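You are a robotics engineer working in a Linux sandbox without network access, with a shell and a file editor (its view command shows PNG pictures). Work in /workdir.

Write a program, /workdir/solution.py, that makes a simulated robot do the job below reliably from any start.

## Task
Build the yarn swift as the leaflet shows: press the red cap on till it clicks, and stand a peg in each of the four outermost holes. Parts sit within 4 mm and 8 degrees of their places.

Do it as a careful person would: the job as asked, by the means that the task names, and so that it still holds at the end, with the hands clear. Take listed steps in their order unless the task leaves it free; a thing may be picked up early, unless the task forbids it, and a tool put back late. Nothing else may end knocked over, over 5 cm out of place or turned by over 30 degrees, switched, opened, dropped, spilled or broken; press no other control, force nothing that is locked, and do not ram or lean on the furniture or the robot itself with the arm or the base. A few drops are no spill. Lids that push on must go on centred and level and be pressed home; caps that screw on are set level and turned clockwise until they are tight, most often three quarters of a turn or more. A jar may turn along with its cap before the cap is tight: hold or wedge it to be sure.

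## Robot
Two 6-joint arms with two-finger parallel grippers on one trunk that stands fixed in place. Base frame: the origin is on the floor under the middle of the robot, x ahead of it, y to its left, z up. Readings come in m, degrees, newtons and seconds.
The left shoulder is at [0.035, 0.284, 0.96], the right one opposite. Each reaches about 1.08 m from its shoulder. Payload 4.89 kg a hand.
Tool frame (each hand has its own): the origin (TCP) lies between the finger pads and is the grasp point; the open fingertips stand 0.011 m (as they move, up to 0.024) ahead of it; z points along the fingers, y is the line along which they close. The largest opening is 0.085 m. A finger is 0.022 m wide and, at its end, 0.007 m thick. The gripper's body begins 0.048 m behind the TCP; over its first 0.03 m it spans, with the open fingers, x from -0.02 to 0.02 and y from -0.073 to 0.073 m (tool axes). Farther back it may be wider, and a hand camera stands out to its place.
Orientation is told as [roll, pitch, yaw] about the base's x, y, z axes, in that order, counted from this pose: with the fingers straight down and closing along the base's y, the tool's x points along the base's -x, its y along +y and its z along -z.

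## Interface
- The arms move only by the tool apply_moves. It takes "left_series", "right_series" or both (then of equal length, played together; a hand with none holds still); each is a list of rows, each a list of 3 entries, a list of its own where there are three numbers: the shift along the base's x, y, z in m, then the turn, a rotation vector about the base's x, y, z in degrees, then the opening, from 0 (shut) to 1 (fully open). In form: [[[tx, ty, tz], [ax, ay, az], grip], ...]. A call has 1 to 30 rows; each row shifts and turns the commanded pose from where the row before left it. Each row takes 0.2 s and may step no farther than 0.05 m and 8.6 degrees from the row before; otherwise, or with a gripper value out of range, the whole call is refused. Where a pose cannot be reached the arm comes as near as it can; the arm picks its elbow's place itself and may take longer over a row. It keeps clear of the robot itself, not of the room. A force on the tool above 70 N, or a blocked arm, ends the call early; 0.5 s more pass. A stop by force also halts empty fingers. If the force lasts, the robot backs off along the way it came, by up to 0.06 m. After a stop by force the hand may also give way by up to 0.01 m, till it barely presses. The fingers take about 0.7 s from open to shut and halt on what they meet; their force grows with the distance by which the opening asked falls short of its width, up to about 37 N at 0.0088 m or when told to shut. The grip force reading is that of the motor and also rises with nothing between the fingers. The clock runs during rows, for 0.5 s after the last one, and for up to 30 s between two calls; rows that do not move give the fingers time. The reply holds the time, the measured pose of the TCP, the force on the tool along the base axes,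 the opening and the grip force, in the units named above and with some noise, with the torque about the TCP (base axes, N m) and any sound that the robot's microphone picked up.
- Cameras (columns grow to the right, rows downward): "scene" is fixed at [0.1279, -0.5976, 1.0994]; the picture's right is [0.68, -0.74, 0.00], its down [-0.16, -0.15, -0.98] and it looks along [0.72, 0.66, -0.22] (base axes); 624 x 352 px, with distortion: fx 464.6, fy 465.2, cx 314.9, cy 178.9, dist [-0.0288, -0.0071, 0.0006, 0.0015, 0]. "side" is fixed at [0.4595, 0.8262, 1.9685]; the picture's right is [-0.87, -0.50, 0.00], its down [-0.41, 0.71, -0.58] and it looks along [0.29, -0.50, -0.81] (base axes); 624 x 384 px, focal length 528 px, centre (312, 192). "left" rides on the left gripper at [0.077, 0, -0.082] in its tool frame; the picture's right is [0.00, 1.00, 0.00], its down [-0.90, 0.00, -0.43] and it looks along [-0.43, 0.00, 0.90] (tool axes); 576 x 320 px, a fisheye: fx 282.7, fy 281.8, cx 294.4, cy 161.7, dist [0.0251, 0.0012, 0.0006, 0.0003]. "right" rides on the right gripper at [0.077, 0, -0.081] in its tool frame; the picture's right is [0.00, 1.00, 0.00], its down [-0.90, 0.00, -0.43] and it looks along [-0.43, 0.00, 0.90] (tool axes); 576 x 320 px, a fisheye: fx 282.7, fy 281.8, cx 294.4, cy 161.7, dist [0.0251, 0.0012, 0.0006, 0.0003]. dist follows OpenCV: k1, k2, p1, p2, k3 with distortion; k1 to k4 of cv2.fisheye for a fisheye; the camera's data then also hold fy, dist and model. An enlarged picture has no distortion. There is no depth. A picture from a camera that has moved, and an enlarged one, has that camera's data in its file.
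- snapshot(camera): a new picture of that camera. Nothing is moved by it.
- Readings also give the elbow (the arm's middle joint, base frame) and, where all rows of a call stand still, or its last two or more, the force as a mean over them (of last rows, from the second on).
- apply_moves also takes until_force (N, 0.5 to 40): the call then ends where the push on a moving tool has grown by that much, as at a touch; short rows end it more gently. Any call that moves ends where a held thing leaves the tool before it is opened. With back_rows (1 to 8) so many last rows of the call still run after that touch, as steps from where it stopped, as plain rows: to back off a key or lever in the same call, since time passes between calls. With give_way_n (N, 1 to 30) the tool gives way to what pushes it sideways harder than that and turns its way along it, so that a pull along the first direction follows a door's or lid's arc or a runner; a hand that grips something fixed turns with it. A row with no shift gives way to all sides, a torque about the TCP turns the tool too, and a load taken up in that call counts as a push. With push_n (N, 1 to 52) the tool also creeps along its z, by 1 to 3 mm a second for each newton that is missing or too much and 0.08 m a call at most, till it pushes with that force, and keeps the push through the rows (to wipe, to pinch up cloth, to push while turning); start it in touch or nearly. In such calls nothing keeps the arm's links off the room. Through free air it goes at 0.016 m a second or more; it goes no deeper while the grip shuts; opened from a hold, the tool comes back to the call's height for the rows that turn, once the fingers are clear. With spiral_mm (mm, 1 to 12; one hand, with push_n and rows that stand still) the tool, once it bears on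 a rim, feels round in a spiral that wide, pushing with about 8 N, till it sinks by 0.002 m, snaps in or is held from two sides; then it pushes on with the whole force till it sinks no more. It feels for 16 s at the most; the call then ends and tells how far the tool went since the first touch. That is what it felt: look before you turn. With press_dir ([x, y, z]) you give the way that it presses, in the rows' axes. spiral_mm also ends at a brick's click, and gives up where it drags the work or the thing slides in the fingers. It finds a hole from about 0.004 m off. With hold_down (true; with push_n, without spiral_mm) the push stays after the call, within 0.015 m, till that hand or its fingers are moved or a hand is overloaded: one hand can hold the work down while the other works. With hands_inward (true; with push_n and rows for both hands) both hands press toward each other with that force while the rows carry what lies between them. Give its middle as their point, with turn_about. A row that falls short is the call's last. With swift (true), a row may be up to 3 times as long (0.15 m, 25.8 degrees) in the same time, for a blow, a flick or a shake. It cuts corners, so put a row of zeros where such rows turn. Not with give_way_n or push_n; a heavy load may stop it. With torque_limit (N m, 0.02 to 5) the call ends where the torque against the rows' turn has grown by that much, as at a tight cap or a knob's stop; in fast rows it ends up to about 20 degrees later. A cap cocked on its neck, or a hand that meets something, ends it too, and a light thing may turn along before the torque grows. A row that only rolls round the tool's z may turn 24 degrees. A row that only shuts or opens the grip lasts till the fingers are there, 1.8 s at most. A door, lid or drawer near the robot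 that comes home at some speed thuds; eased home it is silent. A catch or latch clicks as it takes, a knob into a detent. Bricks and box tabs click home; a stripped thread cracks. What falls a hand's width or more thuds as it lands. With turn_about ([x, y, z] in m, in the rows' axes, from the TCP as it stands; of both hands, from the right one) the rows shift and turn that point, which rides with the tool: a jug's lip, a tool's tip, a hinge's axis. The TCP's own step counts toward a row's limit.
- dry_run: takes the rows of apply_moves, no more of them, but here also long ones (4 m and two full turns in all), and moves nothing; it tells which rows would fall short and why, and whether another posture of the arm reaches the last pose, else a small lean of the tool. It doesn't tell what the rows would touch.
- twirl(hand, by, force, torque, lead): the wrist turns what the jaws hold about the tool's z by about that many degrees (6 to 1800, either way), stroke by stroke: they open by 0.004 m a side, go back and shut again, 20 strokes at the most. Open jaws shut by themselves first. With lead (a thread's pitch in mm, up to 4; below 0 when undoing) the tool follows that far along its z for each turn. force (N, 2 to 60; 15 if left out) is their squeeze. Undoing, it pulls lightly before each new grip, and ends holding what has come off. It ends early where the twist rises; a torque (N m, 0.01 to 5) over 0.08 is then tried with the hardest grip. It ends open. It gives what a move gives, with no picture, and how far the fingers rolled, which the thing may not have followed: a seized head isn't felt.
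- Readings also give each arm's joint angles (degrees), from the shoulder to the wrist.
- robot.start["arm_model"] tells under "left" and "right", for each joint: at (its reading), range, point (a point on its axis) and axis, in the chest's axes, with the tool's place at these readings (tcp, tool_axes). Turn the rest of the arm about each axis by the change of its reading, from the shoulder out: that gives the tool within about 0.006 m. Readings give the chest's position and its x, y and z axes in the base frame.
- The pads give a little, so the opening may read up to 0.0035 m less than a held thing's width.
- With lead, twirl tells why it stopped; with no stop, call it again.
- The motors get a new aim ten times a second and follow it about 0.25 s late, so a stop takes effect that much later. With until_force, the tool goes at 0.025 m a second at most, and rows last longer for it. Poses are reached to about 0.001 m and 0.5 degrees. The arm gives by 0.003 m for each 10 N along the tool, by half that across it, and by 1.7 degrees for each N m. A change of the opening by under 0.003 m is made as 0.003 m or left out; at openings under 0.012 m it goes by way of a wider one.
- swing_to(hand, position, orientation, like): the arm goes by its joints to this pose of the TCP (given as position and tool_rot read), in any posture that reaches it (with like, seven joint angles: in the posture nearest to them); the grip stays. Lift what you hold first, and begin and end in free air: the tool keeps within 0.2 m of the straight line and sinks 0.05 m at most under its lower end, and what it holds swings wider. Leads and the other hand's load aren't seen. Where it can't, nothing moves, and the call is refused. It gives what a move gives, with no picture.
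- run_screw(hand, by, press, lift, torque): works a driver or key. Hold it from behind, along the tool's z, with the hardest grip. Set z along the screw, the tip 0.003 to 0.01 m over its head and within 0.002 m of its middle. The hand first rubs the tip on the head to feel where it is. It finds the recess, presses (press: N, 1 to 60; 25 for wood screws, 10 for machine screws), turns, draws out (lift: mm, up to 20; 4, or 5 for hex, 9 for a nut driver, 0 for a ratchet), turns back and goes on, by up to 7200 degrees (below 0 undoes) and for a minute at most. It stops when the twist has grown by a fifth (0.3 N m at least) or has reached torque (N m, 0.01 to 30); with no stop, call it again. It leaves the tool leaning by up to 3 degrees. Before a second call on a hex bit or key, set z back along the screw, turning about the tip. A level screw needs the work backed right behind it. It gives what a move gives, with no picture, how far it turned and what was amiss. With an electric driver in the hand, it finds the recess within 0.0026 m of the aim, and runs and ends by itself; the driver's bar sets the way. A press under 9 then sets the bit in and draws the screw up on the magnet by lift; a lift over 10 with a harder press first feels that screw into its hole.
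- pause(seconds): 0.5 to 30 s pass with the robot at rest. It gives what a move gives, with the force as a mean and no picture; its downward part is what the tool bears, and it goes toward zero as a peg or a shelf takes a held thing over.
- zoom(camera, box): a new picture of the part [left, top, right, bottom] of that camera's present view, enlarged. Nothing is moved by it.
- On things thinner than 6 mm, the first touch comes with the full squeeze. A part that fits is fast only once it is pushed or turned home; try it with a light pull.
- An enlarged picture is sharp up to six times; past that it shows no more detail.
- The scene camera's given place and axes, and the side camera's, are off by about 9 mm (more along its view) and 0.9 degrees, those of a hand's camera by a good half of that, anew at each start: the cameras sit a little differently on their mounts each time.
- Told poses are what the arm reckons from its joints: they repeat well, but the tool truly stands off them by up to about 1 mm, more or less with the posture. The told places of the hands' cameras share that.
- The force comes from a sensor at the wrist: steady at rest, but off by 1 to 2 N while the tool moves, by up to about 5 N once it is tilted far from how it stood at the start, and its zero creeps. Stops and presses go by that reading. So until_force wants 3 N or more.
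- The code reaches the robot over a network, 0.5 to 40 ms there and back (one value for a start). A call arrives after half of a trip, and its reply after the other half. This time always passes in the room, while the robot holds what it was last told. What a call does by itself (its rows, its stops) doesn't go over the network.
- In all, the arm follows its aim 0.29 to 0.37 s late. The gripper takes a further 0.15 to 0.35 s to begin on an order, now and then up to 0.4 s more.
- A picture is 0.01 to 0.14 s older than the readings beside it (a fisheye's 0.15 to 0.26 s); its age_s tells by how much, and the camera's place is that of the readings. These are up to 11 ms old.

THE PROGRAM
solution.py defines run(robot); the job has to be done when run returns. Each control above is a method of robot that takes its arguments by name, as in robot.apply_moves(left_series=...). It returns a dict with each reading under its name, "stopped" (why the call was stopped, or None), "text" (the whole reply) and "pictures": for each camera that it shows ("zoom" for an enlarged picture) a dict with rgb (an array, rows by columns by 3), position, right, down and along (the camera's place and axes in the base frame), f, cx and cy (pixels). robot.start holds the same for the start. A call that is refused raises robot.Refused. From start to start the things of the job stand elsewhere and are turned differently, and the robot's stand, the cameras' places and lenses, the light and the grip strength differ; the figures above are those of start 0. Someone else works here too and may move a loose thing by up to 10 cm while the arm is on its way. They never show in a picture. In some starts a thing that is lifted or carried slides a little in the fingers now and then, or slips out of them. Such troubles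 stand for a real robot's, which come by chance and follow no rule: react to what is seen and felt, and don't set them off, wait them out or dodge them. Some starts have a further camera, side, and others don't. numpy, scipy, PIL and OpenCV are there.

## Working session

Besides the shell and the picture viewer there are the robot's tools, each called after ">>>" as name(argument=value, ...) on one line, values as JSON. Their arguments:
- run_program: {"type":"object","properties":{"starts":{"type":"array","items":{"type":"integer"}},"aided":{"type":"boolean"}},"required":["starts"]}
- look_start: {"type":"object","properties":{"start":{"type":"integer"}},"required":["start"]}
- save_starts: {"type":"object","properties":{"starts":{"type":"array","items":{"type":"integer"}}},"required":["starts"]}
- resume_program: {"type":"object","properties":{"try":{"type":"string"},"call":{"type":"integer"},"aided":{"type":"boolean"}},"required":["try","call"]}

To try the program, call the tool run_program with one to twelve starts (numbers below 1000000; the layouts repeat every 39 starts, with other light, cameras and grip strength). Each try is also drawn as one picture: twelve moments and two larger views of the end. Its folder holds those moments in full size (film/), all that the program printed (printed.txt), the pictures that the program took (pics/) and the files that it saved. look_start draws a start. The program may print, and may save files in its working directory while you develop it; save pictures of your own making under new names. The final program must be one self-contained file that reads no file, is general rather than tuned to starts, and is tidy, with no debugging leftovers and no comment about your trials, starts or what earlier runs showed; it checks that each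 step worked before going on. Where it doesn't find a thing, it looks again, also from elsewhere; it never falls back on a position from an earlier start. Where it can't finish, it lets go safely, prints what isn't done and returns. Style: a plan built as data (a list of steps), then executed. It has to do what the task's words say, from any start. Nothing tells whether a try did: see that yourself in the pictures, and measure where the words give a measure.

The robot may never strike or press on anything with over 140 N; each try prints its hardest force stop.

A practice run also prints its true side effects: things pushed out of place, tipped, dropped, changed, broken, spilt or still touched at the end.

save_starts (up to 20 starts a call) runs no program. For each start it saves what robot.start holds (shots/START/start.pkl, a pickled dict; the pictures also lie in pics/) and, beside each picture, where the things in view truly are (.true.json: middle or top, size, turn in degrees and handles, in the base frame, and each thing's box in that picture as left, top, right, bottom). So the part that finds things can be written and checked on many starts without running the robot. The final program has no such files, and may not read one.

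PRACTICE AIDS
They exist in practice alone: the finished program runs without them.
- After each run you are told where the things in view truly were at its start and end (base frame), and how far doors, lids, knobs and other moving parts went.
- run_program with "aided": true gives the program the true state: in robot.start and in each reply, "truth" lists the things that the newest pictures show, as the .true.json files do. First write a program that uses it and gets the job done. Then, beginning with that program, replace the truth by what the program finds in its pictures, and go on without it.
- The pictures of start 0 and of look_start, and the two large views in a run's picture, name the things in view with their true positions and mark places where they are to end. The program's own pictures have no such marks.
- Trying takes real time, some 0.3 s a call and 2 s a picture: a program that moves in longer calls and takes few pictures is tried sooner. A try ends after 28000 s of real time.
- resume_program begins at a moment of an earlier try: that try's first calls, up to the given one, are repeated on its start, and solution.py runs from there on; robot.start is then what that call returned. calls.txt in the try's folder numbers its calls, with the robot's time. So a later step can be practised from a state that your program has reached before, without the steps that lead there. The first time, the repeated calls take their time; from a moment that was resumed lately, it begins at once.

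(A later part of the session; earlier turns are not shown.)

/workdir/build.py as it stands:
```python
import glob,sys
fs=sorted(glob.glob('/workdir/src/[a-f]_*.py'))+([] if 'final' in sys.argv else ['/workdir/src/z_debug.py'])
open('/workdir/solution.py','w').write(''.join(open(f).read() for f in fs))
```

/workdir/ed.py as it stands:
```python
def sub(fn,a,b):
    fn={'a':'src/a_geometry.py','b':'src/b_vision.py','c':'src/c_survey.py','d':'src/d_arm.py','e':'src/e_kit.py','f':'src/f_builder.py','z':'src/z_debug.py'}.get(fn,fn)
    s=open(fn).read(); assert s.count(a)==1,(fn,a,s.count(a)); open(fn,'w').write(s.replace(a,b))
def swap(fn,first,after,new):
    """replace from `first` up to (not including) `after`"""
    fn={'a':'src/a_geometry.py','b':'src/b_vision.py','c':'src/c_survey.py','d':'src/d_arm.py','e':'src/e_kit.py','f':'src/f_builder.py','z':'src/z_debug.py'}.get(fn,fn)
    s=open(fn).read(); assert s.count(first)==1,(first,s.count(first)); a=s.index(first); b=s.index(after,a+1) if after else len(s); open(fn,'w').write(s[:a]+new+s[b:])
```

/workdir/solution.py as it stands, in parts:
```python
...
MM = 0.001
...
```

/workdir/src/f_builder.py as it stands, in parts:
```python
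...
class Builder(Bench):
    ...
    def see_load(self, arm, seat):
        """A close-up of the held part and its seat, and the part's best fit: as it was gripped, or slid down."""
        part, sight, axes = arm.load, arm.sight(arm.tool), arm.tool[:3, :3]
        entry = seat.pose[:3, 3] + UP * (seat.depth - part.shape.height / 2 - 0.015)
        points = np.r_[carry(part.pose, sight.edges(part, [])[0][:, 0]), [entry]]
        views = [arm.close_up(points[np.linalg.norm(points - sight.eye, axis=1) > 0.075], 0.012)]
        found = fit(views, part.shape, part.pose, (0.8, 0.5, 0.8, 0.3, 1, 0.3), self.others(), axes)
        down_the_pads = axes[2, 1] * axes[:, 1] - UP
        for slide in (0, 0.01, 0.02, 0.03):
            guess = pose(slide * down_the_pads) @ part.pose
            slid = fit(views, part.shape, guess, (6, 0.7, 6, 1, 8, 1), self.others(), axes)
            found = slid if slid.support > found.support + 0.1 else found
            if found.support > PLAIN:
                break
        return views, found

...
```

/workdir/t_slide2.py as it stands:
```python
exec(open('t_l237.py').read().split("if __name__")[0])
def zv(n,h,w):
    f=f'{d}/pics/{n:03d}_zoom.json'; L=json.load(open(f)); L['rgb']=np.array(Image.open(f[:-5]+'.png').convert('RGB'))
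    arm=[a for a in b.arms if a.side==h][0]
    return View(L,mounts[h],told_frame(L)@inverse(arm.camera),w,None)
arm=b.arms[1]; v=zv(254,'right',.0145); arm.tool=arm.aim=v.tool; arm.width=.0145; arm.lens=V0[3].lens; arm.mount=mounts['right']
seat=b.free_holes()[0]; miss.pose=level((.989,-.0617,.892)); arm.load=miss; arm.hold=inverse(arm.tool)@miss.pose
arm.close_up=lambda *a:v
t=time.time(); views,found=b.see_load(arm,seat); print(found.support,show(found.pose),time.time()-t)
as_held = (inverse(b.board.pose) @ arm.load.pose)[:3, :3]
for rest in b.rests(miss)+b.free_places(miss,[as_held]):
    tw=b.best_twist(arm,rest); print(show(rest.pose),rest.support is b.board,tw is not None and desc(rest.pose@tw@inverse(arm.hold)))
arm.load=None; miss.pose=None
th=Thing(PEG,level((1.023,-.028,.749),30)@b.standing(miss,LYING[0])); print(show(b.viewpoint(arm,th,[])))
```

```bash
cd /workdir && PYTHONPATH=. python3 - <<'EOF'
from ed import *
sub('f','for slide in (0, 0.01, 0.02, 0.03):','for slide in np.arange(0, min(part.shape.height - 5 * MM, 0.035), 0.01):')
EOF
python3 t_slide2.py | head -1; python3 build.py final && python3 -c "import solution" && awk 'length>120' solution.py; python3 -m pyflakes solution.py 2>/dev/null; cp solution.py final_v34.py; rm -rf src_v34; cp -r src src_v34; diff final_v33.py solution.py
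```

```text
0.929718875502008 [994.65 -59.8  871.61] yaw 0.10 tilt 4.67 0.47193288803100586
1025,1032c1025,1036
<         """The cost and tool pose from which the thing shows best, and from another side than in the earlier views."""
<         focus, tools = thing.pose[:3, 3], []
<         for yaw, lean, aside in product(range(-100, 101, 20), (0, 12, 24, 36), (-0.1, 0, 0.1) if arm.load else (0,)):
<             axes = tool_axes(yaw, lean)
<             tools.append(pose(focus - axes @ carry(arm.camera, (aside, 0, 0.24 + thing.shape.length / 4)), axes))
<         tools = np.array(tools)
<         costs = arm.strain(tools) + 0.3 * np.abs(arm.joints(tools) - arm.joints(arm.tool)).sum(1)
<         costs[arm.gaps(tools, self.obstacles()).min(1) < 0.018] = np.inf
---
>         """The tool pose from which the thing shows best, and from another side than in the earlier views."""
>         focus, asides = thing.pose[:3, 3], (-0.1, 0, 0.1) if arm.load else (0,)
>         turns = [tool_axes(yaw, lean) for yaw in range(-100, 101, 20) for lean in (0, 12, 24, 36)]
>         for distance in np.array([0.24, 0.32]) + thing.shape.length / 4:
>             tools = np.array([pose(focus - axes @ carry(arm.camera, (aside, 0, distance)), axes)
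>                               for axes in turns for aside in asides])
>             costs = arm.strain(tools) + 0.3 * np.abs(arm.joints(tools) - arm.joints(arm.tool)).sum(1)
>             costs[arm.gaps(tools, self.obstacles()).min(1) < 0.018] = np.inf
>             if np.isfinite(costs).any():
>                 break
>         else:
>             raise OutOfSight("there is no place from which to look")
1040c1044
<         return costs.min(), tools[costs.argmin()]
---
>         return tools[costs.argmin()]
1042c1046
<     def look(self, arm, thing, count, earlier=()):
---
>     def look(self, arm, thing, count):
1044c1048
<         views = list(earlier)
---
>         views = []
1046,1049c1050
<             cost, tool = self.viewpoint(arm, thing, views)
<             if not np.isfinite(cost):
<                 raise OutOfSight("there is no place from which to look")
<             self.travel(arm, tool)
---
>             self.travel(arm, self.viewpoint(arm, thing, views))
1301,1302c1302,1303
<     def rests(self, part):
<         """Seats where a part can be put down to be gripped anew: free holes, and roomy places on the board."""
---
>     def free_places(self, part, stances):
>         """For each of the stances, a roomy place for the part on the board."""
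1304,1310d1304
<         if part.is_bar:
<             stances = [turn(UP * yaw) @ side for yaw in (0, 90) for side in (TIPPING if part.is_on_edge else [UPRIGHT])]
<         elif part.shape is PEG:
<             stances = LYING[::2]
<             seats = [hole for hole in self.free_holes() if all(apart(hole.pose, o.pose) > 0.02 for o in others)]
<         else:
<             stances = [UPRIGHT, *LYING[::2]]
1324a1319,1329
>     def rests(self, part):
>         """Seats where a part can be put down to be gripped anew: places on the board, for a peg also free holes."""
>         if part.is_bar:
>             sides = TIPPING if part.is_on_edge else [UPRIGHT]
>             return self.free_places(part, [turn(UP * yaw) @ side for yaw in (0, 90) for side in sides])
>         if part.shape is PEG:
>             holes = [hole for hole in self.free_holes()
>                      if all(apart(hole.pose, other.pose) > 0.02 for other in self.others(part))]
>             return holes + self.free_places(part, LYING[::2])
>         return self.free_places(part, [UPRIGHT, *LYING[::2]])
> 
1433,1435c1438,1440
<     def check_hold(self, arm, seat):
<         """Measures how the part lies in the fingers and, in the same picture, where its support is."""
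<         part, sight = arm.load, arm.sight(arm.tool)
---
>     def see_load(self, arm, seat):
>         """A close-up of the held part and its seat, and the part's best fit: as it was gripped, or slid down."""
>         part, sight, axes = arm.load, arm.sight(arm.tool), arm.tool[:3, :3]
1439,1441c1444,1459
<         firm, slid = (fit(views, part.shape, part.pose, spread, self.others(), arm.tool[:3, :3])
<                       for spread in ((0.8, 0.5, 0.8, 0.3, 1, 0.3), (6, 0.7, 6, 1, 8, 1)))
<         found = slid if slid.support > firm.support + 0.1 else firm
---
>         found = fit(views, part.shape, part.pose, (0.8, 0.5, 0.8, 0.3, 1, 0.3), self.others(), axes)
>         down_the_pads = axes[2, 1] * axes[:, 1] - UP
>         for slide in np.arange(0, min(part.shape.height - 5 * MM, 0.035), 0.01):
>             guess = pose(slide * down_the_pads) @ part.pose
>             slid = fit(views, part.shape, guess, (6, 0.7, 6, 1, 8, 1), self.others(), axes)
>             found = slid if slid.support > found.support + 0.1 else found
>             if found.support > PLAIN:
>                 break
>         return views, found
> 
>     def check_hold(self, arm, seat):
>         """Measures how the part lies in the fingers and, in the same picture, where its support is."""
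>         part, (views, found) = arm.load, self.see_load(arm, seat)
>         if found.support < SURE:
>             arm.rise(0.03)
>             views, found = self.see_load(arm, seat)
1675,1676c1693,1694
<         part = arm.load
<         for rest in self.rests(part):
---
>         part, as_held = arm.load, (inverse(self.board.pose) @ arm.load.pose)[:3, :3]
>         for rest in self.rests(part) + self.free_places(part, [as_held]):
```

>>> run_program(starts=[237,247,248,249,250,251,252,253,254,255,256,257], aided=false)

```text
start 237: the program ran to its end; ended at 899 s after 412 calls; force stops 0; side effects: none; picture: runs/043_start237/film.png
truly, at the start (base frame, m): cross foot middle [0.905, 0.28, 0.763], turned -170.0 degrees; swift hub middle [0.874, -0.392, 0.764], turned -169.0 degrees; brass collar middle [0.938, -0.196, 0.757], turned 176.0 degrees; swift arm middle [0.9, 0.363, 0.768], turned 0.0 degrees; swift arm middle [0.9, 0.427, 0.768], turned 0.0 degrees; yarn peg middle [0.875, -0.18, 0.803], turned -90.0 degrees; yarn peg middle [0.875, -0.23, 0.803], turned -90.0 degrees; yarn peg middle [0.875, -0.28, 0.803], turned -90.0 degrees; yarn peg middle [0.875, -0.33, 0.803], turned -90.0 degrees; spindle cap middle [0.739, -0.376, 0.76], turned -108.0 degrees
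truly, at the end (base frame, m): cross foot middle [0.885, 0.045, 0.763], turned -135.0 degrees; swift hub middle [0.885, 0.045, 0.792], turned 166.0 degrees; brass collar middle [0.885, 0.045, 0.833], turned -143.0 degrees; swift arm middle [0.885, 0.045, 0.816], turned -45.0 degrees; swift arm middle [0.885, 0.045, 0.816], turned 44.0 degrees; yarn peg middle [0.778, -0.06, 0.861], turned -123.0 degrees; yarn peg middle [0.993, 0.15, 0.861], turned -61.0 degrees; yarn peg middle [0.991, -0.061, 0.861], turned -42.0 degrees; yarn peg middle [0.78, 0.151, 0.861], turned -51.0 degrees; spindle cap middle [0.885, 0.045, 0.853], turned -77.0 degrees
slot the cross foot into the spindle foot: the cross foot left the fingers
slot the cross foot into the spindle foot: the cross foot left the fingers
stand peg 1: the peg 4 left the fingers
stand peg 4: the peg 4 left the fingers
The yarn swift is built.

start 247: the program ran to its end; ended at 633 s after 277 calls; force stops 0; side effects: none; picture: runs/043_start247/film.png
truly, at the start (base frame, m): cross foot middle [0.802, 0.161, 0.762], turned -9.0 degrees; swift hub middle [0.965, -0.346, 0.764], turned -4.0 degrees; brass collar middle [0.867, -0.432, 0.757], turned -159.0 degrees; swift arm middle [0.9, 0.313, 0.768], turned 0.0 degrees; swift arm middle [0.9, 0.377, 0.768], turned 0.0 degrees; yarn peg middle [0.875, -0.23, 0.803], turned -90.0 degrees; yarn peg middle [0.875, -0.28, 0.803], turned -90.0 degrees; yarn peg middle [0.875, -0.33, 0.803], turned -90.0 degrees; yarn peg middle [0.875, -0.38, 0.803], turned -90.0 degrees; spindle cap middle [0.811, -0.16, 0.76], turned -80.0 degrees
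truly, at the end (base frame, m): cross foot middle [0.885, -0.004, 0.763], turned 45.0 degrees; swift hub middle [0.884, -0.004, 0.792], turned -18.0 degrees; brass collar middle [0.885, -0.005, 0.833], turned -174.0 degrees; swift arm middle [0.885, -0.005, 0.816], turned -45.0 degrees; swift arm middle [0.885, -0.005, 0.816], turned 46.0 degrees; yarn peg middle [0.99, 0.103, 0.861], turned -72.0 degrees; yarn peg middle [0.99, -0.112, 0.861], turned -62.0 degrees; yarn peg middle [0.779, 0.102, 0.861], turned -48.0 degrees; yarn peg middle [0.78, -0.113, 0.861], turned -75.0 degrees; spindle cap middle [0.884, -0.005, 0.853], turned -141.0 degrees
The yarn swift is built.

start 248: the program ran to its end; ended at 701 s after 304 calls; force stops 0; side effects: none; picture: runs/043_start248/film.png
truly, at the start (base frame, m): cross foot middle [0.876, 0.276, 0.763], turned 12.0 degrees; swift hub middle [0.832, -0.389, 0.764], turned 129.0 degrees; brass collar middle [0.874, -0.286, 0.757], turned 165.0 degrees; swift arm middle [0.85, 0.363, 0.768], turned 0.0 degrees; swift arm middle [0.85, 0.427, 0.768], turned 0.0 degrees; yarn peg middle [0.825, -0.18, 0.803], turned -90.0 degrees; yarn peg middle [0.825, -0.23, 0.803], turned -90.0 degrees; yarn peg middle [0.825, -0.28, 0.803], turned -90.0 degrees; yarn peg middle [0.825, -0.33, 0.803], turned -90.0 degrees; spindle cap middle [0.708, -0.096, 0.76], turned -107.0 degrees; spindle foot middle [0.835, 0.045, 0.802], turned -45.0 degrees; yarn swift project board middle [0.84, 0.045, 0.753], turned -90.0 degrees
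truly, at the end (base frame, m): cross foot middle [0.836, 0.045, 0.763], turned 45.0 degrees; swift hub middle [0.836, 0.045, 0.792], turned -140.0 degrees; brass collar middle [0.836, 0.045, 0.833], turned -150.0 degrees; swift arm middle [0.836, 0.045, 0.816], turned -45.0 degrees; swift arm middle [0.836, 0.045, 0.816], turned 45.0 degrees; yarn peg middle [0.941, 0.152, 0.861], turned -78.0 degrees; yarn peg middle [0.731, -0.062, 0.861], turned -74.0 degrees; yarn peg middle [0.73, 0.152, 0.861], turned -72.0 degrees; yarn peg middle [0.941, -0.061, 0.861], turned -88.0 degrees; spindle cap middle [0.836, 0.045, 0.853], turned -105.0 degrees
set the cap on: the cap is not where it was
The yarn swift is built.

start 249: the program ran to its end; ended at 607 s after 268 calls; force stops 0; side effects: none; picture: runs/043_start249/film.png
truly, at the start (base frame, m): cross foot middle [0.762, 0.24, 0.763], turned 169.0 degrees; swift hub middle [0.638, -0.253, 0.761], turned 142.0 degrees; brass collar middle [0.714, -0.119, 0.757], turned -42.0 degrees; swift arm middle [0.85, 0.363, 0.768], turned 0.0 degrees; swift arm middle [0.85, 0.427, 0.768], turned 0.0 degrees; yarn peg middle [0.825, -0.18, 0.803], turned -90.0 degrees; yarn peg middle [0.825, -0.23, 0.803], turned -90.0 degrees; yarn peg middle [0.825, -0.28, 0.803], turned -90.0 degrees; yarn peg middle [0.825, -0.33, 0.803], turned -90.0 degrees; spindle cap middle [0.797, -0.107, 0.76], turned 89.0 degrees; spindle foot middle [0.835, 0.045, 0.802], turned -45.0 degrees; yarn swift project board middle [0.84, 0.045, 0.753], turned -90.0 degrees
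truly, at the end (base frame, m): cross foot middle [0.834, 0.046, 0.763], turned -135.0 degrees; swift hub middle [0.834, 0.046, 0.792], turned 129.0 degrees; brass collar middle [0.834, 0.047, 0.833], turned -12.0 degrees; swift arm middle [0.834, 0.047, 0.816], turned -45.0 degrees; swift arm middle [0.834, 0.046, 0.816], turned 46.0 degrees; yarn peg middle [0.939, 0.154, 0.861], turned -72.0 degrees; yarn peg middle [0.73, -0.06, 0.861], turned -74.0 degrees; yarn peg middle [0.728, 0.152, 0.861], turned -72.0 degrees; yarn peg middle [0.941, -0.059, 0.861], turned -87.0 degrees; spindle cap middle [0.834, 0.046, 0.853], turned 104.0 degrees
The yarn swift is built.

start 250: the program ran to its end; ended at 635 s after 279 calls; force stops 0; side effects: none; picture: runs/043_start250/film.png
truly, at the start (base frame, m): cross foot middle [0.929, 0.245, 0.763], turned 178.0 degrees; swift hub middle [0.747, -0.101, 0.764], turned -49.0 degrees; brass collar middle [0.724, -0.026, 0.757], turned -51.0 degrees; swift arm middle [0.9, 0.413, 0.768], turned 0.0 degrees; swift arm middle [0.9, 0.477, 0.768], turned 0.0 degrees; yarn peg middle [0.875, -0.13, 0.803], turned -90.0 degrees; yarn peg middle [0.875, -0.18, 0.803], turned -90.0 degrees; yarn peg middle [0.875, -0.23, 0.803], turned -90.0 degrees; yarn peg middle [0.875, -0.28, 0.803], turned -90.0 degrees; spindle cap middle [0.937, -0.086, 0.76], turned -31.0 degrees
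truly, at the end (base frame, m): cross foot middle [0.885, 0.096, 0.763], turned -135.0 degrees; swift hub middle [0.885, 0.095, 0.792], turned -32.0 degrees; brass collar middle [0.885, 0.096, 0.833], turned -66.0 degrees; swift arm middle [0.885, 0.096, 0.816], turned -45.0 degrees; swift arm middle [0.885, 0.095, 0.816], turned 45.0 degrees; yarn peg middle [0.991, 0.202, 0.861], turned -57.0 degrees; yarn peg middle [0.779, -0.01, 0.861], turned -73.0 degrees; yarn peg middle [0.778, 0.202, 0.861], turned -73.0 degrees; yarn peg middle [0.991, -0.011, 0.861], turned -74.0 degrees; spindle cap middle [0.885, 0.095, 0.853], turned -17.0 degrees
The yarn swift is built.

start 251: the program ran to its end; ended at 711 s after 308 calls; force stops 0; side effects: none; picture: runs/043_start251/film.png
truly, at the start (base frame, m): cross foot middle [0.66, -0.003, 0.763], turned -100.0 degrees; swift hub middle [0.662, -0.295, 0.764], turned -112.0 degrees; brass collar middle [0.927, -0.232, 0.757], turned 33.0 degrees; swift arm middle [0.85, 0.363, 0.768], turned 0.0 degrees; swift arm middle [0.85, 0.427, 0.768], turned 0.0 degrees; yarn peg middle [0.825, -0.18, 0.803], turned -90.0 degrees; yarn peg middle [0.825, -0.23, 0.803], turned -90.0 degrees; yarn peg middle [0.825, -0.28, 0.803], turned -90.0 degrees; yarn peg middle [0.825, -0.33, 0.803], turned -90.0 degrees; spindle cap middle [0.778, -0.347, 0.76], turned 69.0 degrees; spindle foot middle [0.835, 0.045, 0.802], turned -45.0 degrees; yarn swift project board middle [0.84, 0.045, 0.753], turned -90.0 degrees
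truly, at the end (base frame, m): cross foot middle [0.836, 0.045, 0.763], turned 45.0 degrees; swift hub middle [0.836, 0.045, 0.792], turned -97.0 degrees; brass collar middle [0.836, 0.045, 0.833], turned 33.0 degrees; swift arm middle [0.836, 0.044, 0.816], turned -45.0 degrees; swift arm middle [0.836, 0.044, 0.816], turned 45.0 degrees; yarn peg middle [0.943, 0.15, 0.861], turned -73.0 degrees; yarn peg middle [0.73, -0.061, 0.861], turned -65.0 degrees; yarn peg middle [0.73, 0.15, 0.861], turned -73.0 degrees; yarn peg middle [0.942, -0.062, 0.861], turned -88.0 degrees; spindle cap middle [0.836, 0.044, 0.853], turned 84.0 degrees
slot the second arm into it: the upper arm left the fingers
The yarn swift is built.

start 252: the program ran to its end; ended at 716 s after 319 calls; force stops 0; side effects: none; picture: runs/043_start252/film.png
truly, at the start (base frame, m): cross foot middle [0.841, 0.28, 0.763], turned -164.0 degrees; swift hub middle [0.778, -0.059, 0.764], turned -55.0 degrees; brass collar middle [0.945, -0.163, 0.757], turned -88.0 degrees; swift arm middle [0.9, 0.413, 0.768], turned 0.0 degrees; swift arm middle [0.9, 0.477, 0.768], turned 0.0 degrees; yarn peg middle [0.875, -0.13, 0.803], turned -90.0 degrees; yarn peg middle [0.875, -0.18, 0.803], turned -90.0 degrees; yarn peg middle [0.875, -0.23, 0.803], turned -90.0 degrees; yarn peg middle [0.875, -0.28, 0.803], turned -90.0 degrees; spindle cap middle [0.762, -0.23, 0.76], turned -34.0 degrees; spindle foot middle [0.885, 0.095, 0.802], turned -45.0 degrees; yarn swift project board middle [0.89, 0.095, 0.753], turned -90.0 degrees
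truly, at the end (base frame, m): cross foot middle [0.884, 0.095, 0.763], turned -135.0 degrees; swift hub middle [0.885, 0.095, 0.792], turned -40.0 degrees; brass collar middle [0.884, 0.095, 0.833], turned -58.0 degrees; swift arm middle [0.884, 0.094, 0.816], turned -46.0 degrees; swift arm middle [0.884, 0.095, 0.816], turned 45.0 degrees; yarn peg middle [0.99, 0.2, 0.861], turned -58.0 degrees; yarn peg middle [0.777, -0.01, 0.861], turned -73.0 degrees; yarn peg middle [0.779, 0.202, 0.861], turned -73.0 degrees; yarn peg middle [0.989, -0.013, 0.861], turned -73.0 degrees; spindle cap middle [0.884, 0.095, 0.853], turned -3.0 degrees
lay the first arm on, notch up: the lower arm left the fingers
The yarn swift is built.

start 253: the program ran to its end; ended at 783 s after 352 calls; force stops 0; side effects: none; picture: runs/043_start253/film.png
truly, at the start (base frame, m): cross foot middle [0.875, 0.235, 0.763], turned 0.0 degrees; swift hub middle [0.941, -0.253, 0.764], turned 41.0 degrees; brass collar middle [0.726, -0.168, 0.757], turned 119.0 degrees; swift arm middle [0.9, 0.313, 0.768], turned 0.0 degrees; swift arm middle [0.9, 0.377, 0.768], turned 0.0 degrees; yarn peg middle [0.875, -0.23, 0.803], turned -90.0 degrees; yarn peg middle [0.875, -0.28, 0.803], turned -90.0 degrees; yarn peg middle [0.875, -0.33, 0.803], turned -90.0 degrees; yarn peg middle [0.875, -0.38, 0.803], turned -90.0 degrees; spindle cap middle [0.674, -0.374, 0.753], turned 98.0 degrees; spindle foot middle [0.885, -0.005, 0.802], turned -45.0 degrees
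truly, at the end (base frame, m): cross foot middle [0.885, -0.005, 0.763], turned 45.0 degrees; swift hub middle [0.885, -0.005, 0.792], turned 71.0 degrees; brass collar middle [0.885, -0.006, 0.833], turned 165.0 degrees; swift arm middle [0.886, -0.005, 0.816], turned -45.0 degrees; swift arm middle [0.885, -0.005, 0.816], turned 45.0 degrees; yarn peg middle [0.991, 0.101, 0.861], turned -74.0 degrees; yarn peg middle [0.991, -0.111, 0.861], turned -63.0 degrees; yarn peg middle [0.779, 0.101, 0.861], turned -48.0 degrees; yarn peg middle [0.78, -0.112, 0.861], turned -75.0 degrees; spindle cap middle [0.885, -0.005, 0.853], turned -104.0 degrees
slot the cross foot into the spindle foot: the cross foot left the fingers
set the cap on: the cap left the fingers
The yarn swift is built.

start 254: the program ran to its end; ended at 609 s after 263 calls; force stops 0; side effects: none; picture: runs/043_start254/film.png
truly, at the start (base frame, m): cross foot middle [0.721, 0.191, 0.762], turned 2.0 degrees; swift hub middle [0.909, -0.366, 0.764], turned 88.0 degrees; brass collar middle [0.875, -0.262, 0.757], turned -46.0 degrees; swift arm middle [0.85, 0.313, 0.768], turned 0.0 degrees; swift arm middle [0.85, 0.377, 0.768], turned 0.0 degrees; yarn peg middle [0.825, -0.23, 0.803], turned -90.0 degrees; yarn peg middle [0.825, -0.28, 0.803], turned -90.0 degrees; yarn peg middle [0.825, -0.33, 0.803], turned -90.0 degrees; yarn peg middle [0.825, -0.38, 0.803], turned -90.0 degrees; spindle cap middle [0.629, -0.215, 0.753], turned -96.0 degrees; spindle foot middle [0.835, -0.005, 0.802], turned -45.0 degrees
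truly, at the end (base frame, m): cross foot middle [0.836, -0.006, 0.763], turned 45.0 degrees; swift hub middle [0.837, -0.006, 0.792], turned 73.0 degrees; brass collar middle [0.837, -0.007, 0.833], turned 0.0 degrees; swift arm middle [0.836, -0.007, 0.816], turned -45.0 degrees; swift arm middle [0.836, -0.007, 0.816], turned 45.0 degrees; yarn peg middle [0.943, 0.098, 0.861], turned -57.0 degrees; yarn peg middle [0.943, -0.113, 0.861], turned -63.0 degrees; yarn peg middle [0.73, 0.1, 0.861], turned -47.0 degrees; yarn peg middle [0.729, -0.112, 0.861], turned -75.0 degrees; spindle cap middle [0.837, -0.006, 0.853], turned -164.0 degrees
The yarn swift is built.

start 255: the program ran to its end; ended at 612 s after 270 calls; force stops 0; side effects: none; picture: runs/043_start255/film.png
truly, at the start (base frame, m): cross foot middle [0.954, 0.272, 0.763], turned 179.0 degrees; swift hub middle [0.69, -0.186, 0.762], turned 11.0 degrees; brass collar middle [0.692, -0.248, 0.754], turned 74.0 degrees; swift arm middle [0.9, 0.413, 0.768], turned 0.0 degrees; swift arm middle [0.9, 0.477, 0.768], turned 0.0 degrees; yarn peg middle [0.875, -0.13, 0.803], turned -90.0 degrees; yarn peg middle [0.875, -0.18, 0.803], turned -90.0 degrees; yarn peg middle [0.875, -0.23, 0.803], turned -90.0 degrees; yarn peg middle [0.875, -0.28, 0.803], turned -90.0 degrees; spindle cap middle [0.757, -0.085, 0.76], turned 166.0 degrees; spindle foot middle [0.885, 0.095, 0.802], turned -45.0 degrees; yarn swift project board middle [0.89, 0.095, 0.753], turned -90.0 degrees
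truly, at the end (base frame, m): cross foot middle [0.886, 0.094, 0.763], turned -135.0 degrees; swift hub middle [0.886, 0.095, 0.792], turned 26.0 degrees; brass collar middle [0.885, 0.094, 0.833], turned 28.0 degrees; swift arm middle [0.885, 0.095, 0.816], turned -45.0 degrees; swift arm middle [0.885, 0.095, 0.816], turned 45.0 degrees; yarn peg middle [0.992, 0.2, 0.861], turned -63.0 degrees; yarn peg middle [0.779, -0.01, 0.861], turned -74.0 degrees; yarn peg middle [0.78, 0.201, 0.861], turned -73.0 degrees; yarn peg middle [0.991, -0.012, 0.861], turned -73.0 degrees; spindle cap middle [0.885, 0.095, 0.853], turned 151.0 degrees
The yarn swift is built.

start 256: the program ran to its end; ended at 727 s after 311 calls; force stops 0; side effects: none; picture: runs/043_start256/film.png
truly, at the start (base frame, m): cross foot middle [0.842, 0.235, 0.763], turned -163.0 degrees; swift hub middle [0.882, -0.349, 0.764], turned 33.0 degrees; brass collar middle [0.869, -0.147, 0.757], turned 147.0 degrees; swift arm middle [0.85, 0.363, 0.768], turned 0.0 degrees; swift arm middle [0.85, 0.427, 0.768], turned 0.0 degrees; yarn peg middle [0.825, -0.18, 0.803], turned -90.0 degrees; yarn peg middle [0.825, -0.23, 0.803], turned -90.0 degrees; yarn peg middle [0.825, -0.28, 0.803], turned -90.0 degrees; yarn peg middle [0.825, -0.33, 0.803], turned -90.0 degrees; spindle cap middle [0.639, -0.31, 0.756], turned 12.0 degrees; spindle foot middle [0.835, 0.045, 0.802], turned -45.0 degrees; yarn swift project board middle [0.84, 0.045, 0.753], turned -90.0 degrees
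truly, at the end (base frame, m): cross foot middle [0.836, 0.045, 0.763], turned -135.0 degrees; swift hub middle [0.836, 0.045, 0.792], turned 63.0 degrees; brass collar middle [0.836, 0.046, 0.833], turned 162.0 degrees; swift arm middle [0.835, 0.045, 0.816], turned -45.0 degrees; swift arm middle [0.836, 0.045, 0.816], turned 45.0 degrees; yarn peg middle [0.942, 0.151, 0.861], turned -72.0 degrees; yarn peg middle [0.73, -0.06, 0.861], turned -75.0 degrees; yarn peg middle [0.73, 0.152, 0.861], turned -73.0 degrees; yarn peg middle [0.941, -0.062, 0.861], turned -88.0 degrees; spindle cap middle [0.835, 0.045, 0.853], turned -3.0 degrees
slot the cross foot into the spindle foot: the cross foot has moved
The yarn swift is built.

start 257: the program ran to its end; ended at 627 s after 281 calls; force stops 0; side effects: none; picture: runs/043_start257/film.png
truly, at the start (base frame, m): cross foot middle [0.774, 0.206, 0.762], turned -169.0 degrees; swift hub middle [0.911, -0.458, 0.761], turned 161.0 degrees; brass collar middle [0.978, -0.362, 0.757], turned -21.0 degrees; swift arm middle [0.9, 0.313, 0.768], turned 0.0 degrees; swift arm middle [0.9, 0.377, 0.768], turned 0.0 degrees; yarn peg middle [0.875, -0.23, 0.803], turned -90.0 degrees; yarn peg middle [0.875, -0.28, 0.803], turned -90.0 degrees; yarn peg middle [0.875, -0.33, 0.803], turned -90.0 degrees; yarn peg middle [0.875, -0.38, 0.803], turned -90.0 degrees; spindle cap middle [0.748, -0.167, 0.76], turned 46.0 degrees; spindle foot middle [0.885, -0.005, 0.802], turned -45.0 degrees; yarn swift project board middle [0.89, -0.005, 0.753], turned -90.0 degrees
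truly, at the end (base frame, m): cross foot middle [0.884, -0.006, 0.763], turned -135.0 degrees; swift hub middle [0.884, -0.006, 0.792], turned -126.0 degrees; brass collar middle [0.884, -0.005, 0.833], turned -7.0 degrees; swift arm middle [0.884, -0.006, 0.816], turned -45.0 degrees; swift arm middle [0.883, -0.005, 0.816], turned 45.0 degrees; yarn peg middle [0.99, 0.1, 0.861], turned -72.0 degrees; yarn peg middle [0.99, -0.112, 0.861], turned -63.0 degrees; yarn peg middle [0.777, 0.1, 0.861], turned -47.0 degrees; yarn peg middle [0.777, -0.111, 0.861], turned -76.0 degrees; spindle cap middle [0.884, -0.005, 0.853], turned 32.0 degrees
The yarn swift is built.
```

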